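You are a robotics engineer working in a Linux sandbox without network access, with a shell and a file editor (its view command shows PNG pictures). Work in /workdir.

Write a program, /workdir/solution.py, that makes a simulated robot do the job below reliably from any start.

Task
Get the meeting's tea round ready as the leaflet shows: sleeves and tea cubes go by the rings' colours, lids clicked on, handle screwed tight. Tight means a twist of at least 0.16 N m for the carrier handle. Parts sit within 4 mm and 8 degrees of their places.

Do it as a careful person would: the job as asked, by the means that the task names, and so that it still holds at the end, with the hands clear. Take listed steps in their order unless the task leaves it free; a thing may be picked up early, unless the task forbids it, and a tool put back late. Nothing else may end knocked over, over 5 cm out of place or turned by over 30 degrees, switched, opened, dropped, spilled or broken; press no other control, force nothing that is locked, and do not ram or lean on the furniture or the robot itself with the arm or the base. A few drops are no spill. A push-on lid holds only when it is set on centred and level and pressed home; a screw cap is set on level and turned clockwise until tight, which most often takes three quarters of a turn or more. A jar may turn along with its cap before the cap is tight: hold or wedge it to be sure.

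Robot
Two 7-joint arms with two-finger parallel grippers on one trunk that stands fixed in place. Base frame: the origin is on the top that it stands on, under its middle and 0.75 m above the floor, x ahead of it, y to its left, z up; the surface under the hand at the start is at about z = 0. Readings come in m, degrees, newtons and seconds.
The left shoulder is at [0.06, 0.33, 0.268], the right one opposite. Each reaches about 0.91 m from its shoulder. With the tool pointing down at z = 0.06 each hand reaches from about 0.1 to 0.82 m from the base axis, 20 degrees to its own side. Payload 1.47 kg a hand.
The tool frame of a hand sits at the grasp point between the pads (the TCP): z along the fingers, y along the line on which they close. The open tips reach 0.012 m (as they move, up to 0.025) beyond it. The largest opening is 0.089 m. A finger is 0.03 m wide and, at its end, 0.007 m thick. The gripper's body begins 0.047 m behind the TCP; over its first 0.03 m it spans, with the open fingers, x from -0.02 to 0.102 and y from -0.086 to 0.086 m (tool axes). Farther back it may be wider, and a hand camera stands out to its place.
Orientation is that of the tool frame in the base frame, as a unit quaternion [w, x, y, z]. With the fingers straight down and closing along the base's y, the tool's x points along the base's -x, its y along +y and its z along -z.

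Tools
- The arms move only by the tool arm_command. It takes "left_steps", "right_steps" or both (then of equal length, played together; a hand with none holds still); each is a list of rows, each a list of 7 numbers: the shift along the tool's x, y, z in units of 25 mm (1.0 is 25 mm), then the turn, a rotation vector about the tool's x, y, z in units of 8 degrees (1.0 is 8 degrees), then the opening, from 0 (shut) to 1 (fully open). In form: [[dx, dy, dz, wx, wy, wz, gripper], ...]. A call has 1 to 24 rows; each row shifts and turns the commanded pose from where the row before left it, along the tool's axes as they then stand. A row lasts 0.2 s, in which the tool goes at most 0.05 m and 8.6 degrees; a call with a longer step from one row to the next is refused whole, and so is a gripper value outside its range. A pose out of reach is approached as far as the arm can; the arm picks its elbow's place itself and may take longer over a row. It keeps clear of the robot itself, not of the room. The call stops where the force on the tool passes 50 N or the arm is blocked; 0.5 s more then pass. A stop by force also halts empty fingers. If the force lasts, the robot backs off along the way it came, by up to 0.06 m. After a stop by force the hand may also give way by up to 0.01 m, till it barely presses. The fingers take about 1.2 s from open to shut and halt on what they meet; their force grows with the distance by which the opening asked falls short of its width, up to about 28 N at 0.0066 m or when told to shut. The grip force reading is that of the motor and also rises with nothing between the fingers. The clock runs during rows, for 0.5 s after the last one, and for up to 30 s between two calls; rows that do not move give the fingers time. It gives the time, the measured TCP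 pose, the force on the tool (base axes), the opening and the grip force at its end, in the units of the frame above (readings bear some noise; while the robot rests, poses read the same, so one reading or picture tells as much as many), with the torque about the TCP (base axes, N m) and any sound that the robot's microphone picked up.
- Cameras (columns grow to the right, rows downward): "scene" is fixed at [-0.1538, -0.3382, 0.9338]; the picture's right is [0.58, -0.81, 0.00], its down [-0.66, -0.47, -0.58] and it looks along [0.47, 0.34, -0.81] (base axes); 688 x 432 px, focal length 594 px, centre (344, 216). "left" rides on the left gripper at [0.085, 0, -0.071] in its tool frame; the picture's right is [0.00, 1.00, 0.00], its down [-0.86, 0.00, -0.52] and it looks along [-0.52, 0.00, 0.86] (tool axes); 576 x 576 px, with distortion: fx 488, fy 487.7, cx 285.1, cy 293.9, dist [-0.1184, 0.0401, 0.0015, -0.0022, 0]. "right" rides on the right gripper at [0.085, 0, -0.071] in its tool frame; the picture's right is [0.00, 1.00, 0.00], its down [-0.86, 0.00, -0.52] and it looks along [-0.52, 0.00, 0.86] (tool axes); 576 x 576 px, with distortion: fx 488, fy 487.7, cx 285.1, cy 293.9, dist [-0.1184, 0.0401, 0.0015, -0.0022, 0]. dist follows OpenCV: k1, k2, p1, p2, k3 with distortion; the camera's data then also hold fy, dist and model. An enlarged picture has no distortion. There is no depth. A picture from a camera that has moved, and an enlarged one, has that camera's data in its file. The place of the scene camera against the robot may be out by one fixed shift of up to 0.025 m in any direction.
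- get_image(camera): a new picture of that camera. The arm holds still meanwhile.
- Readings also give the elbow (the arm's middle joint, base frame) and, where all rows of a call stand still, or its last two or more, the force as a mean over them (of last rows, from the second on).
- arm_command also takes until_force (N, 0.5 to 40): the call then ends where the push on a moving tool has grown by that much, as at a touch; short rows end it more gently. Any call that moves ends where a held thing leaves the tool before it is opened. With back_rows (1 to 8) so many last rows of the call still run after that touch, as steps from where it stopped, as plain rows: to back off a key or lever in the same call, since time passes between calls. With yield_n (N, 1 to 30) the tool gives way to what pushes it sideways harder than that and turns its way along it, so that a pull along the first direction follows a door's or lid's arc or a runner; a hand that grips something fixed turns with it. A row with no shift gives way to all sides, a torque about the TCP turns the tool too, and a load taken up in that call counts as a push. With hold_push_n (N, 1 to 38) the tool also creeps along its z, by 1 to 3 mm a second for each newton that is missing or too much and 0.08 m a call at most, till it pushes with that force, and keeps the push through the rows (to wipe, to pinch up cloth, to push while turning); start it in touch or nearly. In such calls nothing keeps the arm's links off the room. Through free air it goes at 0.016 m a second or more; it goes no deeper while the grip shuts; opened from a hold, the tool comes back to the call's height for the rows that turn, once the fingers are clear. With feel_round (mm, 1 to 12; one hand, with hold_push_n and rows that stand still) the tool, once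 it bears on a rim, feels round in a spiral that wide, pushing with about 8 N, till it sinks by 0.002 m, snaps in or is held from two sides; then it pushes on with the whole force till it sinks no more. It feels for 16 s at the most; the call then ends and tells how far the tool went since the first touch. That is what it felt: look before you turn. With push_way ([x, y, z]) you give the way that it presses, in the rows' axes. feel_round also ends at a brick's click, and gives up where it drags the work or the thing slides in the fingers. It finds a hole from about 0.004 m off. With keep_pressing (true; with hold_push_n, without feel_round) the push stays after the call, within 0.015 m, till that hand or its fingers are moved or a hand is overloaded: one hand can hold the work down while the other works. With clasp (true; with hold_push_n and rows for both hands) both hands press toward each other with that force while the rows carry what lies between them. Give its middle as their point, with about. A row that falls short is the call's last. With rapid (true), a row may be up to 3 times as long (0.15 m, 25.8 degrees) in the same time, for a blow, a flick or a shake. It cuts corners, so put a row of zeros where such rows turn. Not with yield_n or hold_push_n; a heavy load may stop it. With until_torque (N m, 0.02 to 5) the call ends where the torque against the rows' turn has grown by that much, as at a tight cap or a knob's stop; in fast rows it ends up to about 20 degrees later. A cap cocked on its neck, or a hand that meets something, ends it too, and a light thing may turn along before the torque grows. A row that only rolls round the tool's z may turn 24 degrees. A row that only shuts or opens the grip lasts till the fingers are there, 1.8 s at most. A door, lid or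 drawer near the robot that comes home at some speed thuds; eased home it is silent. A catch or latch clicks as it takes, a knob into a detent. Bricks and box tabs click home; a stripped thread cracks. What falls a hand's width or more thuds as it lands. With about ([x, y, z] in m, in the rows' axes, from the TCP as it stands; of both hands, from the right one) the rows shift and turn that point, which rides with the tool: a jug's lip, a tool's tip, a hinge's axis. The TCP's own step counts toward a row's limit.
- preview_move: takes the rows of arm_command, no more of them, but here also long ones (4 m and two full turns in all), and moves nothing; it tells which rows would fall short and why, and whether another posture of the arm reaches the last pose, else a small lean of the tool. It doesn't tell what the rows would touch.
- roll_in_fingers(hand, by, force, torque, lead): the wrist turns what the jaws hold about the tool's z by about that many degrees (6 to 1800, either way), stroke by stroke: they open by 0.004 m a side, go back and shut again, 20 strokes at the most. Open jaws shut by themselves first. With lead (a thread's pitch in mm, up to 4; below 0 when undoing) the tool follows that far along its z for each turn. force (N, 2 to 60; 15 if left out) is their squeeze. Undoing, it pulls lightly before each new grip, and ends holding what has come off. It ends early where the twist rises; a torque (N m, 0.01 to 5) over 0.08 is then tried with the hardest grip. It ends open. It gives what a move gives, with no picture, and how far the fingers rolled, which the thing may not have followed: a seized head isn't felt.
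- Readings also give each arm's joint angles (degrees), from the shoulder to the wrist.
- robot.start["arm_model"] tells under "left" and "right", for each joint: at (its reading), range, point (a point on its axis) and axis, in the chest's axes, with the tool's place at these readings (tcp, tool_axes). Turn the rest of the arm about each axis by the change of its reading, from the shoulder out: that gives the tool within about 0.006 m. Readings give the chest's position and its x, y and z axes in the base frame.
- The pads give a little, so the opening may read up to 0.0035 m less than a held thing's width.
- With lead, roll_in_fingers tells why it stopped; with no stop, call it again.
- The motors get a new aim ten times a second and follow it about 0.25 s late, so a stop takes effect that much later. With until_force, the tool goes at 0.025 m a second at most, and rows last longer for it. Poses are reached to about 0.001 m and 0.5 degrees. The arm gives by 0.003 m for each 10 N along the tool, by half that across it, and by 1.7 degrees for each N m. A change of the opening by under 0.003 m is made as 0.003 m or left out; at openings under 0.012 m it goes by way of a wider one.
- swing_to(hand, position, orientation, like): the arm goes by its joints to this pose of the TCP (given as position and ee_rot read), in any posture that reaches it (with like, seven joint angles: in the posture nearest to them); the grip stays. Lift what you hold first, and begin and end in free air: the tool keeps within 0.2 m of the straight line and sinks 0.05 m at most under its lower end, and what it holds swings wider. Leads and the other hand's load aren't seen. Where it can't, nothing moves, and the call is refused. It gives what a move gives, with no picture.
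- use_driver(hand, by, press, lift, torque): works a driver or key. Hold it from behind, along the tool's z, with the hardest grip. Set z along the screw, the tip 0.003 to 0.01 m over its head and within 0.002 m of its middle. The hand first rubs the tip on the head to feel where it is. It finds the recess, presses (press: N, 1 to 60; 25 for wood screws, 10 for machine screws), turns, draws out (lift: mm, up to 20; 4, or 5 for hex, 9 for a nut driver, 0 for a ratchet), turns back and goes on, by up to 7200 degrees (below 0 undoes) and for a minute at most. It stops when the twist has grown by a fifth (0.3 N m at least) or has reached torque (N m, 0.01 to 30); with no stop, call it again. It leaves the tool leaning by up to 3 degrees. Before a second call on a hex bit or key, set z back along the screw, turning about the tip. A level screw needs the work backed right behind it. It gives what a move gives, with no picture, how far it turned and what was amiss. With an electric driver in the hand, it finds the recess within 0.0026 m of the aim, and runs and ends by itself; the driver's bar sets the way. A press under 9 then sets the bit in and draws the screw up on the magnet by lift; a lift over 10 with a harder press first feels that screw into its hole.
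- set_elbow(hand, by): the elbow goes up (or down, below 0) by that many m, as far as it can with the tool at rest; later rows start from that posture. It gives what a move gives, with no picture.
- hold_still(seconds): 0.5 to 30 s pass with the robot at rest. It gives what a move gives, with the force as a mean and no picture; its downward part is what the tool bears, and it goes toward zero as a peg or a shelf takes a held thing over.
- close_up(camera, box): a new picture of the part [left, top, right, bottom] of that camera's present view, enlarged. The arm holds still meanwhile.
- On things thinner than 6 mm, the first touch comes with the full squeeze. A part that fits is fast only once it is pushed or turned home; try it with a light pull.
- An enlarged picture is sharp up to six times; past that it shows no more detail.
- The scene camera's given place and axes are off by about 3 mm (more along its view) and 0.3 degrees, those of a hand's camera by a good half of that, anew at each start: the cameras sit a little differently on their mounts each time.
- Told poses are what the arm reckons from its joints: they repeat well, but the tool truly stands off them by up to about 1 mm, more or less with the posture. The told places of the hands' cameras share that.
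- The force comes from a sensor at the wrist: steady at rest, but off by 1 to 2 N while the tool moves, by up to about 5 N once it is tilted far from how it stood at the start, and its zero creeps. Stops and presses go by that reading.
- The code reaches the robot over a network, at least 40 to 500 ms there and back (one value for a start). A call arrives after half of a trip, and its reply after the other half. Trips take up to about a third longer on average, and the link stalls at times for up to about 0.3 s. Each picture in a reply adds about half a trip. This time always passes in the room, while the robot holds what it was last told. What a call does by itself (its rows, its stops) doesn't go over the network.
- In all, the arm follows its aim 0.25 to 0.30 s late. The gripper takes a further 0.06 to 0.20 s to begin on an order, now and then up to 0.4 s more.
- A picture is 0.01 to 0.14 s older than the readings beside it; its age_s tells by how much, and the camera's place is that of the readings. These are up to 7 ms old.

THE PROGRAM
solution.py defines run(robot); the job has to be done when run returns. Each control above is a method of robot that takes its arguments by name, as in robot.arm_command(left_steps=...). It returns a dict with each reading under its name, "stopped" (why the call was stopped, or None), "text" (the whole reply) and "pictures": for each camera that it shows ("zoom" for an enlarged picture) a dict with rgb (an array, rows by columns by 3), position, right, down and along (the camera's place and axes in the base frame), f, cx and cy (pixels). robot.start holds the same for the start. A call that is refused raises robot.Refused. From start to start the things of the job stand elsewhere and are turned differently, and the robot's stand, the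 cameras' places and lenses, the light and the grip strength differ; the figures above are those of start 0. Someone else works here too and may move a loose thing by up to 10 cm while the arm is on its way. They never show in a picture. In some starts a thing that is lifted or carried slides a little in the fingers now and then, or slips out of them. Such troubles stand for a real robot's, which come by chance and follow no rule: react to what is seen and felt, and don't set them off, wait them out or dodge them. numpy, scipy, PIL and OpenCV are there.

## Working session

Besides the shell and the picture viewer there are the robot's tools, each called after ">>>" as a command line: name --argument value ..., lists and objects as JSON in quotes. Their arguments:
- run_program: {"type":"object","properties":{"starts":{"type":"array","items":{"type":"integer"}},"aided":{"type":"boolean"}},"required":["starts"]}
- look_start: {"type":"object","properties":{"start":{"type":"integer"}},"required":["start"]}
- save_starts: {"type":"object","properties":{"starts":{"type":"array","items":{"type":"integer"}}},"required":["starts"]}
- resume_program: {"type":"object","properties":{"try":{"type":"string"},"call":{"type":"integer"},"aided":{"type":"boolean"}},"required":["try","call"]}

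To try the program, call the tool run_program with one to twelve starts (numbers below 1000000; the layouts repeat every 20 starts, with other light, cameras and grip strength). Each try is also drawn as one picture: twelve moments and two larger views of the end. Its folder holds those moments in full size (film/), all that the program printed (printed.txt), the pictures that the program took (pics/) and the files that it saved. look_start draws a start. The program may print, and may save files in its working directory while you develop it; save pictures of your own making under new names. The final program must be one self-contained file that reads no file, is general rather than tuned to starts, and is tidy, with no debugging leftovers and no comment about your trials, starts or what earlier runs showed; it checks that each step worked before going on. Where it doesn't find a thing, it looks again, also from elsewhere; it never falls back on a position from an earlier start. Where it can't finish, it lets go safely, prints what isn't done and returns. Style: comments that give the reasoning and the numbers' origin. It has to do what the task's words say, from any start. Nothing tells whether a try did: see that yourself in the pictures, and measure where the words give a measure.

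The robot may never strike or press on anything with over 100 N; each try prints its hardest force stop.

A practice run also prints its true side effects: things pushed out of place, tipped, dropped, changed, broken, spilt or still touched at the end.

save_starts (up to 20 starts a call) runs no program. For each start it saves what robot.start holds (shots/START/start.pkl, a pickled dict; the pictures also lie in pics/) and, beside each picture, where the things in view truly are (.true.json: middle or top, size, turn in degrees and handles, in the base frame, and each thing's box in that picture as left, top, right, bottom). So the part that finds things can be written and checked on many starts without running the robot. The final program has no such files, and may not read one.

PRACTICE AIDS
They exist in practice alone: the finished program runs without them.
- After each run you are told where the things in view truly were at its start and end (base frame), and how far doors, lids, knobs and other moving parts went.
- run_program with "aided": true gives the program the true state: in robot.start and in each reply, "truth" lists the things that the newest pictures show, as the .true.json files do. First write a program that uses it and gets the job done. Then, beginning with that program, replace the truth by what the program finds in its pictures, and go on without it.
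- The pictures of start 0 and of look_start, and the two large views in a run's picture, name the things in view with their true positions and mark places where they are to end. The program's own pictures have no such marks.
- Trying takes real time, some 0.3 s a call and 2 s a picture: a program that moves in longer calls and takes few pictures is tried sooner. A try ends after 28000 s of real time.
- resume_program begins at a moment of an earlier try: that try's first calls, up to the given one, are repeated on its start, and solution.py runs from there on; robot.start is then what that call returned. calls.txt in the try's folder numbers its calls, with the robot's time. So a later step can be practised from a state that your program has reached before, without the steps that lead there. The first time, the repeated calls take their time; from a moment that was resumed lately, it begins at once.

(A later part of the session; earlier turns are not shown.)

View /workdir/dev/v.png

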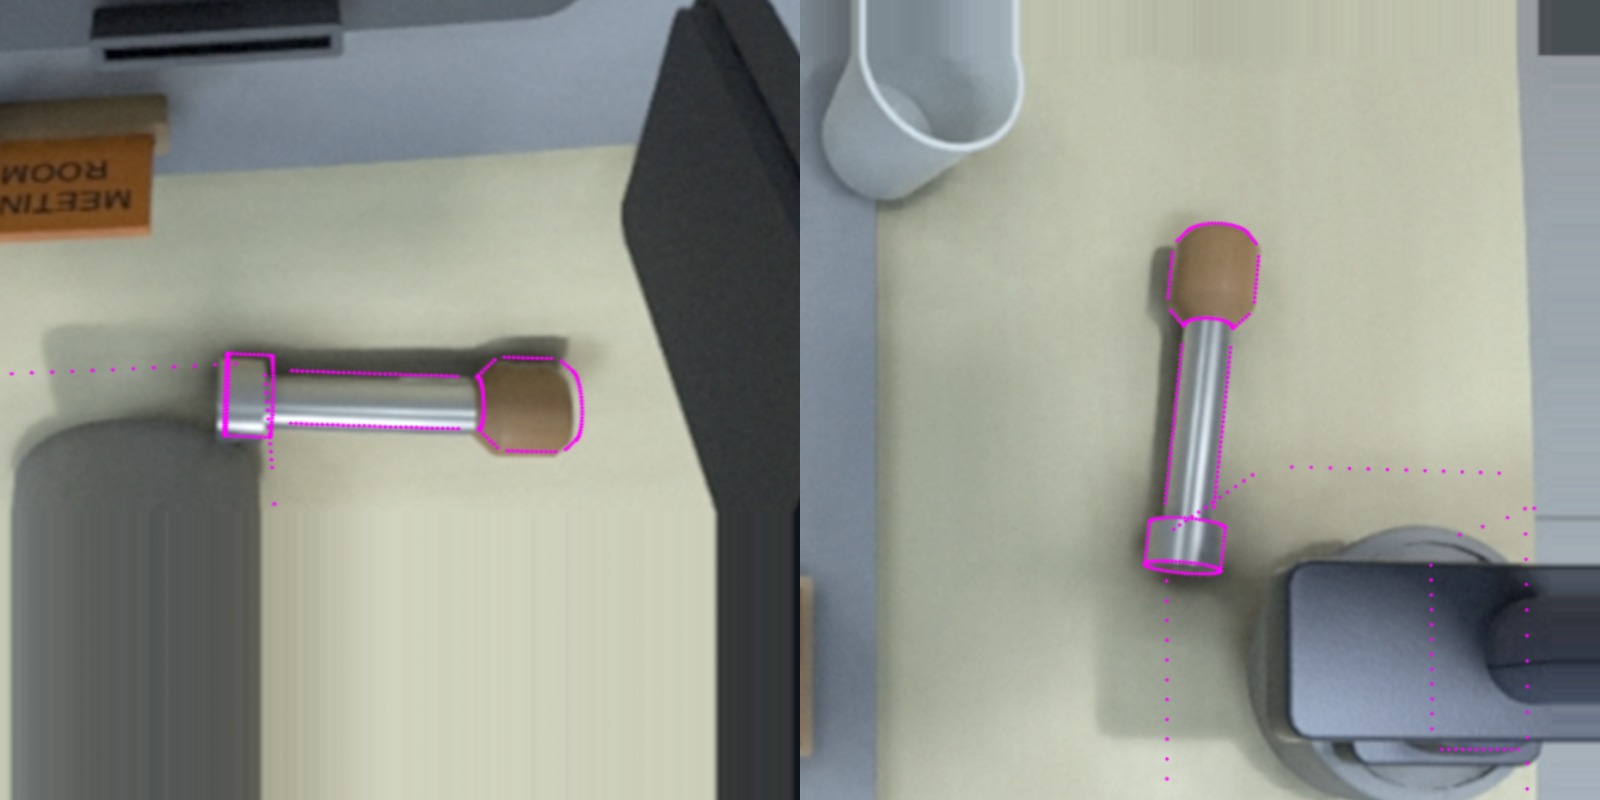

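```bash
cd /workdir; wc -l src/*; cat dev/build.sh
```

```text
   95 src/a_geometry.py
  201 src/b_shapes.py
  209 src/c_view.py
  275 src/d_find.py
  166 src/e_hand.py
  216 src/f_bench.py
  146 src/g_plan.py
  367 src/h_job.py
 1675 total
#!/bin/bash
# dev/build.sh [extra files...]  -> solution.py
cd /workdir; cat src/[a-z]_*.py "$@" > solution.py; python3 -c "import ast;ast.parse(open('/workdir/solution.py').read())"; wc -l solution.py
```

```bash
cd /workdir; cat src/a_geometry.py src/b_shapes.py
```

```text
"""Get the tea round ready as the leaflet shows.

The leaflet's steps: the sleeves go into the wells of their colour, a cup into each sleeve, a tea
cube of the ring's colour into each cup, a lid onto each cup, the room card into the slot, and the
handle onto the stud.

Everything is found with the hand cameras, by fitting the known outline of a part to the edges in
a picture. Lengths are in metres and angles in degrees; a pose is a 4 x 4 matrix in the base frame.
The sizes of the parts and of the gripper were measured in enlarged pictures.
"""
import itertools

import cv2
import numpy as np
from scipy.optimize import least_squares
from scipy.spatial.transform import Rotation

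MM = 0.001
X, Y, Z = np.eye(3)


# ------------------------------------------------------------------------------------ geometry

def unit(v):
    v = np.asarray(v, float)
    return v / np.maximum(np.linalg.norm(v, axis=-1, keepdims=True), 1e-12)


def length(v):
    return float(np.linalg.norm(v))


def wrap(angle, period=360.0):
    return (angle + period / 2) % period - period / 2


def heading(v):
    return float(np.degrees(np.arctan2(v[1], v[0])))


def angle_between(a, b):
    return float(np.degrees(np.arccos(np.clip(unit(a) @ unit(b), -1, 1))))


def from_rotvec(radians):
    return cv2.Rodrigues(np.asarray(radians, float))[0]


def rotvec(R):
    return Rotation.from_matrix(R).as_rotvec()


def turn(axis, degrees):
    return from_rotvec(unit(axis) * np.radians(degrees))


def turn_onto(a, b):
    """The shortest turn that takes direction a to direction b."""
    axis = np.cross(a, b)
    if length(axis) < 1e-9:
        axis = np.cross(a, X if abs(a[0]) < 0.9 else Y)
    return turn(axis, angle_between(a, b))


def pose(p=(0, 0, 0), R=np.eye(3)):
    T = np.eye(4)
    T[:3, :3], T[:3, 3] = R, p
    return T


def inverse(T):
    return pose(-T[:3, :3].T @ T[:3, 3], T[:3, :3].T)


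def apply(T, points):
    return np.asarray(points, float) @ T[:3, :3].T + T[:3, 3]


def shifted(T, by):
    return pose(T[:3, 3] + by, T[:3, :3])


def turned(T, R, about):
    """The pose T after the turn R (base axes) about the point `about`."""
    return pose(about + R @ (T[:3, 3] - about), R @ T[:3, :3])


def tilt(T):
    return angle_between(T[:3, 2], Z)


def levelled(T, about):
    return turned(T, turn_onto(T[:3, 2], Z), about)


# -------------------------------------------------------------------------------------- shapes
# A shape tells, in its own frame, which edges an eye sees on it (points with their tangents) and
# which points it hides from that eye. `skin` is a cloud of points on it, for clearance checks.

def circle(radius, height, count):
    a = (np.arange(count) + 0.5) * 2 * np.pi / count
    out = np.stack([np.cos(a), np.sin(a), 0 * a], 1)
    return radius * out + height * Z, np.cross(Z, out)


class Round:
    """A turned shape about z. The outline is a list of (radius, height) in mm.

    creases: the corners of the outline that show as edges. walls: the pieces of the outline whose
    flanks show as edges. bead: (radius, height, thickness / 2) of a rolled rim.
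    """

    def __init__(self, outline, creases, walls, bead=None):
        self.outline = np.array(outline, float) * MM
        self.creases, self.walls = creases, walls
        self.bead = None if bead is None else np.array(bead) * MM
        self.radius, self.height = self.outline.max(0)
        self.middle, self.size = Z * self.height / 2, np.hypot(2 * self.radius, self.height)
        rings = [a + (b - a) * s for a, b in zip(self.outline, self.outline[1:])
                 for s in np.arange(0, 1, 1 / np.ceil(length(b - a) / (8 * MM)))]
        self.skin = np.vstack([circle(r, h, 1 + int(r / (1.2 * MM)))[0] for r, h in rings])

    def edges(self, eye):
        parts = [circle(*self.outline[i], 64) for i in self.creases]
        for i in self.walls:
            (r0, h0), (r1, h1) = self.outline[i:i + 2]
            # A cone's flank lies where its surface normal is square to the line of sight.
            cosine = (r0 + (r1 - r0) / (h1 - h0) * (eye[2] - h0)) / max(length(eye[:2]), 1e-9)
            if abs(cosine) < 1:
                for side in (-1, 1):
                    out = turn(Z, heading(eye) + side * np.degrees(np.arccos(cosine))) @ X
                    a, b = r0 * out + h0 * Z, r1 * out + h1 * Z
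                    s = np.linspace(0.1, 0.9, 3 + int(abs(h1 - h0) / (2.5 * MM)))[:, None]
                    parts.append((a + s * (b - a), np.tile(unit(b - a), (len(s), 1))))
        points, tangents = (np.vstack(p) for p in zip(*parts))
        seen = ~self.hides(points, eye)
        parts = [(points[seen], tangents[seen])]
        if self.bead is not None:
            core, along = circle(*self.bead[:2], 64)
            across = unit(np.cross(along, eye - core)) * self.bead[2]
            seen = ~self.hides(core + 4 * MM * unit(eye - core), eye)
            parts += [((core + side * across)[seen], along[seen]) for side in (-1, 1)]
        return tuple(np.vstack(p) for p in zip(*parts))

    def hides(self, points, eye):
        way = unit(eye - points)
        start = points + 1.5 * MM * way
        hidden = np.zeros(len(points), bool)
        with np.errstate(all="ignore"):
            for (r0, h0), (r1, h1) in zip(self.outline, self.outline[1:]):
                if h0 == h1:
                    t = (h0 - start[:, 2]) / way[:, 2]
                    r = np.hypot(*(start[:, :2] + t[:, None] * way[:, :2]).T)
                    hidden |= (t > 0) & (r > min(r0, r1)) & (r < max(r0, r1))
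                    continue
                slope = (r1 - r0) / (h1 - h0)
                r = r0 + slope * (start[:, 2] - h0)
                a = (way[:, :2] ** 2).sum(1) - (slope * way[:, 2]) ** 2
                b = (start[:, :2] * way[:, :2]).sum(1) - r * slope * way[:, 2]
                root = np.sqrt(b * b - a * ((start[:, :2] ** 2).sum(1) - r * r))
                for t in ((-b - root) / a, (-b + root) / a):
                    h = start[:, 2] + t * way[:, 2]
                    hidden |= (t > 0) & (h > min(h0, h1)) & (h < max(h0, h1))
        return hidden


def stroke(middle, along, half, out, eye):
    """Points on a straight edge, running so that the eye sees the side `out` on the same hand of all."""
    along = along * np.sign(np.cross(along, middle - eye) @ out)
    s = np.linspace(-0.8, 0.8, 12 if half > 5 * MM else 4)[:, None]
    return middle + s * half * along, np.tile(along, (len(s), 1))


class Block:
    """A box between the corners low and high, its edges rounded by `bevel` (mm). What shows of it
    is its outline, as far as that lies over the height `hidden` (mm)."""

    def __init__(self, low, high, bevel=0.0, hidden=-np.inf):
        self.low, self.high, self.bevel, self.hidden = np.array(low) * MM, np.array(high) * MM, bevel * MM, hidden * MM
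        self.middle, self.size = (self.low + self.high) / 2, length(self.high - self.low)
        steps = [np.linspace(a, b, 2 + int((b - a) / (8 * MM))) for a, b in zip(self.low, self.high)]
        grid = np.array(list(itertools.product(*steps)))
        self.skin = grid[(np.isclose(grid, self.low) | np.isclose(grid, self.high)).any(1)]

    def edges(self, eye):
        half, axes, parts = (self.high - self.low) / 2, np.eye(3), []
        for k, si, sj in itertools.product(range(3), (-1, 1), (-1, 1)):
            i, j = (k + 1) % 3, (k + 2) % 3
            if (si * (eye - self.middle)[i] > half[i]) != (sj * (eye - self.middle)[j] > half[j]):
                core = si * (half[i] - self.bevel) * axes[i] + sj * (half[j] - self.bevel) * axes[j]
                out = unit(np.cross(axes[k], eye - self.middle - core))
                out *= np.sign(out @ core)
                parts.append(stroke(self.middle + core + self.bevel * out, axes[k], half[k], out, eye))
        points, tangents = (np.vstack(p) for p in zip(*parts))
        return points[points[:, 2] > self.hidden], tangents[points[:, 2] > self.hidden]

    def hides(self, points, eye):
        return crosses(np.array([[self.low, self.high]]), points, eye)


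class Labelled:
    """A tea cube with the white label of each face that shows, as (normal, lengthwise, crosswise)."""

    HALF = 10.6 * MM, 4 * MM

    def __init__(self, labels):
        self.labels = labels

    def edges(self, eye):
        parts = [CUBE.edges(eye)]
        for (normal, *axes), k, side in itertools.product(self.labels, (0, 1), (-1, 1)):
            middle = normal * CUBE.high + side * self.HALF[k] * axes[k]
            parts.append(stroke(middle, axes[1 - k], self.HALF[1 - k], -side * axes[k], eye))
        return tuple(np.vstack(p) for p in zip(*parts))


class Carrier:
    """The carrier. Its origin is the foot of the stud, and the card's slot lies toward -x."""

    WELLS = [np.array([x, y, 0]) * 48 * MM for x in (-1, 1) for y in (-1, 1)]
    RING = 30.2 * MM, 36.55 * MM
    BODY = Block((-108, -96, -28), (96, 96, 0))
    SOCKET = Block((-106, -32, 0), (-94, 32, 12))
    SLOT = np.array([-100, 0, 12]) * MM
    STUD = Block((-4, -4, 0), (4, 4, 16.5))
    middle, size = np.zeros(3), BODY.size
    skin = np.vstack([BODY.skin[BODY.skin[:, 2] > -20 * MM], SOCKET.skin, STUD.skin])

    def edges(self, eye):
        rings = [circle(r, 0, 48) for r in self.RING]
        points = np.vstack([well + p for well in self.WELLS for p, _ in rings])
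        tangents = np.vstack([t for _ in self.WELLS for _, t in rings])
        seen = ~self.SOCKET.hides(points, eye) & ~self.STUD.hides(points, eye)
        return points[seen], tangents[seen]

    def hides(self, points, eye):
        return self.BODY.hides(points + 1.5 * MM * unit(eye - points), eye)


SLEEVE = Round([(26.6, 0), (30, 28), (27.9, 28), (24.5, 0), (26.6, 0)], creases=[0, 1, 2, 3], walls=[0])
CUP = Round([(0, 0), (22.1, 0), (29.1, 57), (31, 58), (29.7, 60), (28.3, 58), (21.5, 3), (0, 3)],
            creases=[1], walls=[1], bead=(29.7, 58.6, 1.3))
LID = Round([(0, 0), (32.5, 0), (32.5, 5.6), (31.2, 7), (26.9, 7), (24.5, 17), (21.9, 17), (21.2, 14.3), (0, 14.3)],
            creases=[1, 2, 5, 6, 7], walls=[4])
HANDLE = Round([(0, 0), (14, 0), (14, 16), (9, 16), (9, 92), (16, 100), (16, 122), (12, 127), (0, 127)],
               creases=[1, 2, 4, 7], walls=[1, 3, 4, 5, 6])
CUBE = Block((-12, -12, -12), (12, 12, 12), bevel=1)
CARD = Block((-2, -28, 0), (2, 28, 46))
STANDING_CARD = Block((-2, -28, 0), (2, 28, 46), hidden=13)     # its foot is in the holder or the slot
HOLDER = Block((-6.5, -32, 0), (6.5, 32, 10))
CARRIER = Carrier()

MAT_TOP, CARRIER_TOP = 8 * MM, 36 * MM


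def tip_reach(opening):
    """How far the finger tips stand beyond the TCP: they swing on links 55 mm long, from 25 mm
    when nearly shut to 12 mm when open."""
    return float(np.sqrt(0.055 ** 2 - (opening / 2 - 0.009) ** 2) - 0.030)


def gripper_boxes(opening):
    """The gripper as boxes in the tool frame: an array of their low and high corners.

    The first ten are the fingers: pad, backing strip, knuckle and the two links that flare out,
    for either side. Then come the body, the wrist and the camera.
    """
    w, tip = opening / 2 / MM, tip_reach(opening) / MM
    finger = [(15.5, w, w + 7, tip - 38, tip), (8, w + 7, w + 13, tip - 39, tip - 7),
              (14, w + 2, w + 19, tip - 52, tip - 38), (8, w + 15, w + 30, tip - 66, tip - 46),
              (8, w + 25, min(w + 50, 86), -85, tip - 56)]
    boxes = [[(-x, min(s * y0, s * y1), z0), (x, max(s * y0, s * y1), z1)]
             for x, y0, y1, z0, z1 in finger for s in (-1, 1)]
    boxes += [[(-33, -51, -68), (33, 51, -47)], [(-52, -55, -260), (52, 55, -68)], [(25, -20, -120), (106, 20, -52)]]
    return np.array(boxes) * MM


def corners(boxes):
    return np.array([corner for low, high in boxes for corner in itertools.product(*zip(low, high))])


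def gap(boxes, points):
    """The least distance from the boxes to the points, up to 30 mm; below zero if one is inside."""
    points = points[((points > boxes.min((0, 1)) - 30 * MM) & (points < boxes.max((0, 1)) + 30 * MM)).all(1)]
    over = np.maximum(boxes[:, :1] - points, points - boxes[:, 1:])
    return (np.linalg.norm(np.maximum(over, 0), axis=2) + np.minimum(over.max(2), 0)).min(initial=30 * MM)


def crosses(boxes, points, eye):
    """Which lines of sight from the eye to the points pass through one of the boxes."""
    with np.errstate(all="ignore"):
        t = (boxes[:, :, None] - points) / (eye - points)
    enter, leave = t.min(1).max(2), t.max(1).min(2)
    return ((enter < leave) & (leave > 0) & (enter < 1)).any(0)
```

```bash
cd /workdir; cat src/c_view.py
```

```text
# ------------------------------------------------------------------------- pictures and fitting

def camera_pose(picture):
    axes = np.array([picture["right"], picture["down"], picture["along"]], float).T
    return pose(picture["position"], Rotation.from_matrix(axes).as_matrix())


class View:
    """One picture of a hand camera, with where it was taken from."""

    def __init__(self, picture, tool, opening, mount=np.eye(4), gains=np.ones(3)):
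        self.told, self.tool = camera_pose(picture), tool
        self.focal = np.array([picture["f"], picture.get("fy", picture["f"])], float)
        # The told centre counts from the picture's corner, array indices from a pixel's middle.
        self.centre = np.array([picture["cx"], picture["cy"]]) - 0.5
        self.lens = np.array(picture.get("dist", np.zeros(5)), float)
        self.raw = np.asarray(picture["rgb"], np.uint8)
        self.fingers = gripper_boxes(opening)[:10] + np.array([[-1.0], [1.0]]) * MM
        self.adjust(mount, gains)

    def adjust(self, mount, gains):
        """Apply the camera's calibration: how it sits on its mount, and its colour cast."""
        self.T = self.told @ mount
        self.eye = self.T[:3, 3]
        self.rgb = cv2.GaussianBlur(self.raw * np.float32(gains), (0, 0), 0.8)
        # The square root evens out the contrast of edges in bright and in dark places.
        self.tone = np.sqrt(self.rgb / max(float(np.median(self.rgb)), 20.0))
        self.layers = {}

    def project(self, points):
        local = apply(inverse(self.T), points)
        x, y = np.clip(local[..., :2] / np.maximum(local[..., 2:], 1e-3), -1.5, 1.5).T
        k1, k2, p1, p2, k3 = self.lens
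        r2 = x * x + y * y
        bend = 1 + r2 * (k1 + r2 * (k2 + r2 * k3))
        return np.stack([x * bend + 2 * p1 * x * y + p2 * (r2 + 2 * x * x),
                         y * bend + p1 * (r2 + 2 * y * y) + 2 * p2 * x * y], -1) * self.focal + self.centre

    def rays(self, pixels):
        flat = ((np.reshape(pixels, (-1, 1, 2)) - self.centre) / self.focal).astype(float)
        flat = cv2.undistortPoints(flat, np.eye(3), self.lens)[:, 0]
        return unit(np.c_[flat, np.ones(len(flat))]) @ self.T[:3, :3].T

    def at_height(self, pixels, height):
        rays = self.rays(pixels)
        return self.eye + rays * ((height - self.eye[2]) / np.minimum(rays[:, 2], -1e-3))[:, None]

    def pixel_size(self, point):
        return length(point - self.eye) / self.focal[0]

    def sees(self, points, others=()):
        """Which points lie in the picture, with no finger and none of the others in front."""
        pixels = self.project(points)
        seen = ((pixels > 3) & (pixels < np.array(self.rgb.shape[1::-1]) - 4)).all(1)
        back = inverse(self.tool)
        seen &= ~crosses(self.fingers, apply(back, points), apply(back, self.eye))
        ways = unit(points - self.eye)
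        for shape, T in others:
            toward = apply(T, shape.middle) - self.eye
            near = seen & (toward @ toward - (ways @ toward) ** 2 < (0.55 * shape.size) ** 2)
            if near.any():
                back = inverse(T)
                seen[near] = ~shape.hides(apply(back, points[near]), apply(back, self.eye))
        return seen

    def sample(self, image, pixels):
        pixels = np.asarray(pixels, np.float32)
        grid = pixels.reshape(len(pixels), -1, 2)
        values = cv2.remap(image, grid, None, cv2.INTER_LINEAR, borderMode=cv2.BORDER_REPLICATE)
        return values.reshape(*pixels.shape[:-1], -1)


# What to weigh red, green and blue with, to tell how strongly a pixel leans toward each colour.
TINTS = {"red": (1, -1, 0), "green": (-1, 1, 0), "blue": (-1, 0, 1), "yellow": (0, 1, -1), "orange": (1, 0, -1)}

# A step of this much a pixel in View.tone counts as a clear edge; the grain stays under half of it.
CLEAR_EDGE = 0.012


def with_labels(view, T, others, colour):
    """The cube at T with its labels, each running the way along which its face is paler."""
    eye, labels = apply(inverse(T), view.eye), []
    ends = np.array(list(itertools.product((-8.5, -6.5, 6.5, 8.5), (-2, 0, 2)))) * MM
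    for k in range(3):
        normal, *axes = np.roll(np.eye(3), -k, 0) * np.sign(eye[k])
        if unit(eye - normal * CUBE.high) @ normal > 0.25:
            ways = np.array([axes, axes[::-1]])
            points = apply(T, normal * CUBE.high + ends @ ways).reshape(-1, 3)
            seen = view.sees(points, others).reshape(2, -1)
            if seen.sum(1).min() > 2:
                rgb = view.sample(view.rgb, view.project(points))
                tints = (rgb @ TINTS[colour] / (rgb.sum(1) + 12)).reshape(2, -1)
                labels.append((normal, *ways[np.argmin((tints * seen).sum(1) / seen.sum(1))]))
    return Labelled(labels)


def match_edges(view, shape, T, reach, others=(), colour=None):
    """Pair the shape's edges with those in the picture, up to `reach` pixels to either side.

    Gives the points (shape's frame), their edges' normals in the picture, the pixels where the
    edges were found, and how clear each is (0 to 1). With a colour, only a step from that colour
    to less of it counts, in the edge's own direction, which keeps print from being taken for edges.
    """
    if shape is CUBE:
        shape = with_labels(view, T, others, colour)
    local, tangents = shape.edges(apply(inverse(T), view.eye))
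    points = apply(T, local)
    seen = view.sees(points, others)
    local, points, tangents = local[seen], points[seen], tangents[seen] @ T[:3, :3].T
    if len(local) == 0:
        return local, np.zeros((0, 2)), np.zeros((0, 2)), np.zeros(0)
    pixels = view.project(points)
    along = unit(view.project(points + 0.1 * MM * tangents) - pixels)
    normals = np.stack([along[:, 1], -along[:, 0]], 1)
    steps = np.arange(-np.ceil(reach) - 2, np.ceil(reach) + 2.01, 0.5)
    line = pixels[:, None] + steps[:, None] * normals[:, None]
    image = view.tone if colour is None else view.rgb
    profile = sum(view.sample(image, line + k * along[:, None]) for k in (-2, -1, 0, 1, 2)) / 5
    slope = profile[:, 2:] - profile[:, :-2]
    if colour is None:
        slope = np.sqrt((slope ** 2).mean(2))
    else:
        slope = np.maximum(-slope @ TINTS[colour], 0) / (profile.sum(2).mean(1, keepdims=True) + 12)
    before, here, after, steps = slope[:, :-2], slope[:, 1:-1], slope[:, 2:], steps[2:-2]
    peaks = (here >= before) & (here > after)
    merit = peaks * np.sqrt(np.minimum(here, 4 * CLEAR_EDGE)) * np.exp(-(steps / reach) ** 2)
    pick = np.arange(len(local)), merit.argmax(1)
    bend = np.minimum(before[pick] - 2 * here[pick] + after[pick], -1e-9)
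    offset = steps[pick[1]] + np.clip(0.25 * (before[pick] - after[pick]) / bend, -0.5, 0.5)
    clear = peaks[pick] * np.clip(2 * here[pick] / CLEAR_EDGE - 0.6, 0, 1)
    return local, normals, pixels + offset[:, None] * normals, clear


def misses(view, T, match):
    local, normals, found, _ = match
    return ((view.project(apply(T, local)) - found) * normals).sum(1)


def support(views, shape, T, others=(), colour=None):
    """The share of the shape's visible edges that the pictures bear out, and how many there are."""
    borne = count = 0
    for view in views:
        slack = max(1.2, 0.5 * MM / view.pixel_size(T[:3, 3]))
        match = match_edges(view, shape, T, 2 * slack, others, colour)
        if len(match[0]):
            borne += (match[3] * (np.abs(misses(view, T, match)) < slack)).sum()
            count += len(match[0])
    return borne / max(count, 1), count


def fit(views, shape, T, give, reach=4 * MM, others=(), colour=None, axes=np.eye(3)):
    """Move the shape from the pose T until its edges lie on those in the pictures.

    `give` tells how far it is expected to shift along (mm) and turn about the axes, which settles
    what the pictures leave open.
    """
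    both = np.kron(np.eye(2), axes)
    stiffness = both @ np.diag(np.r_[np.array(give[:3]) * MM, np.radians(give[3:])] ** -2) @ both.T
    moved = np.zeros(6)
    for share in (1, 1, 0.7, 0.5, 0.35, 0.25, 0, 0):
        rows, errors, weights, scales = [], [], [], []
        middle = apply(T, shape.middle)
        for view in views:
            pixels = max(share * reach / view.pixel_size(middle), 2.0)
            match = match_edges(view, shape, T, pixels, others, colour)
            if len(match[0]) == 0:
                continue
            points = apply(T, match[0])
            here = view.project(points)
            pull = np.stack([((view.project(points + 0.01 * MM * axis) - here) * match[1]).sum(1)
                             for axis in (X, Y, Z)], 1) / (0.01 * MM)
            rows.append(np.c_[pull, np.cross(points - middle, pull)])
            errors.append(((here - match[2]) * match[1]).sum(1))
            weights.append(match[3])
            scales.append(np.full(len(points), 0.35 * pixels))
        if not rows:
            break
        J, e, w, scale = np.vstack(rows), np.hstack(errors), np.hstack(weights), np.hstack(scales)
        step = np.zeros(6)
        for _ in range(4):
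            # Neighbouring points err alike, so each counts as if it were off by two pixels.
            robust = w / (1 + ((e + J @ step) / scale) ** 2) / 4
            step = -np.linalg.solve(J.T @ (robust[:, None] * J) + stiffness, J.T @ (robust * e) + stiffness @ moved)
        moved += step
        T = shifted(turned(T, from_rotvec(step[3:]), middle), step[:3])
    return T


def calibrate(views, carrier):
    """From pictures of the carrier taken all round: how the camera sits on its mount, and where
    the carrier stands as this arm reckons. Both are solved together, as the rings stay put."""
    matches = [match_edges(view, CARRIER, fit([view], CARRIER, carrier, (20, 20, 20, 5, 5, 5)), 2.0) for view in views]

    def solution(x):
        return (pose(x[:3] * MM, from_rotvec(np.radians(x[3:6]))),
                pose(carrier[:3, 3] + x[6:9] * MM, from_rotvec(np.radians(x[9:])) @ carrier[:3, :3]))

    def residuals(x):
        mount, T = solution(x)
        for view in views:
            view.T = view.told @ mount
        # What each may be off by (mm and degrees): the mount as the robot's data tell, the carrier
        # freely on the mat but hardly in height or tilt.
        leeway = np.array([2, 2, 2, 0.3, 0.3, 0.3, 20, 20, 0.3, 0.2, 0.2, 10])
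        return np.hstack([m[3] * misses(view, T, m) / 2 for view, m in zip(views, matches)] + [x / leeway])

    return solution(least_squares(residuals, np.zeros(12), loss="soft_l1", f_scale=1.0).x)
```

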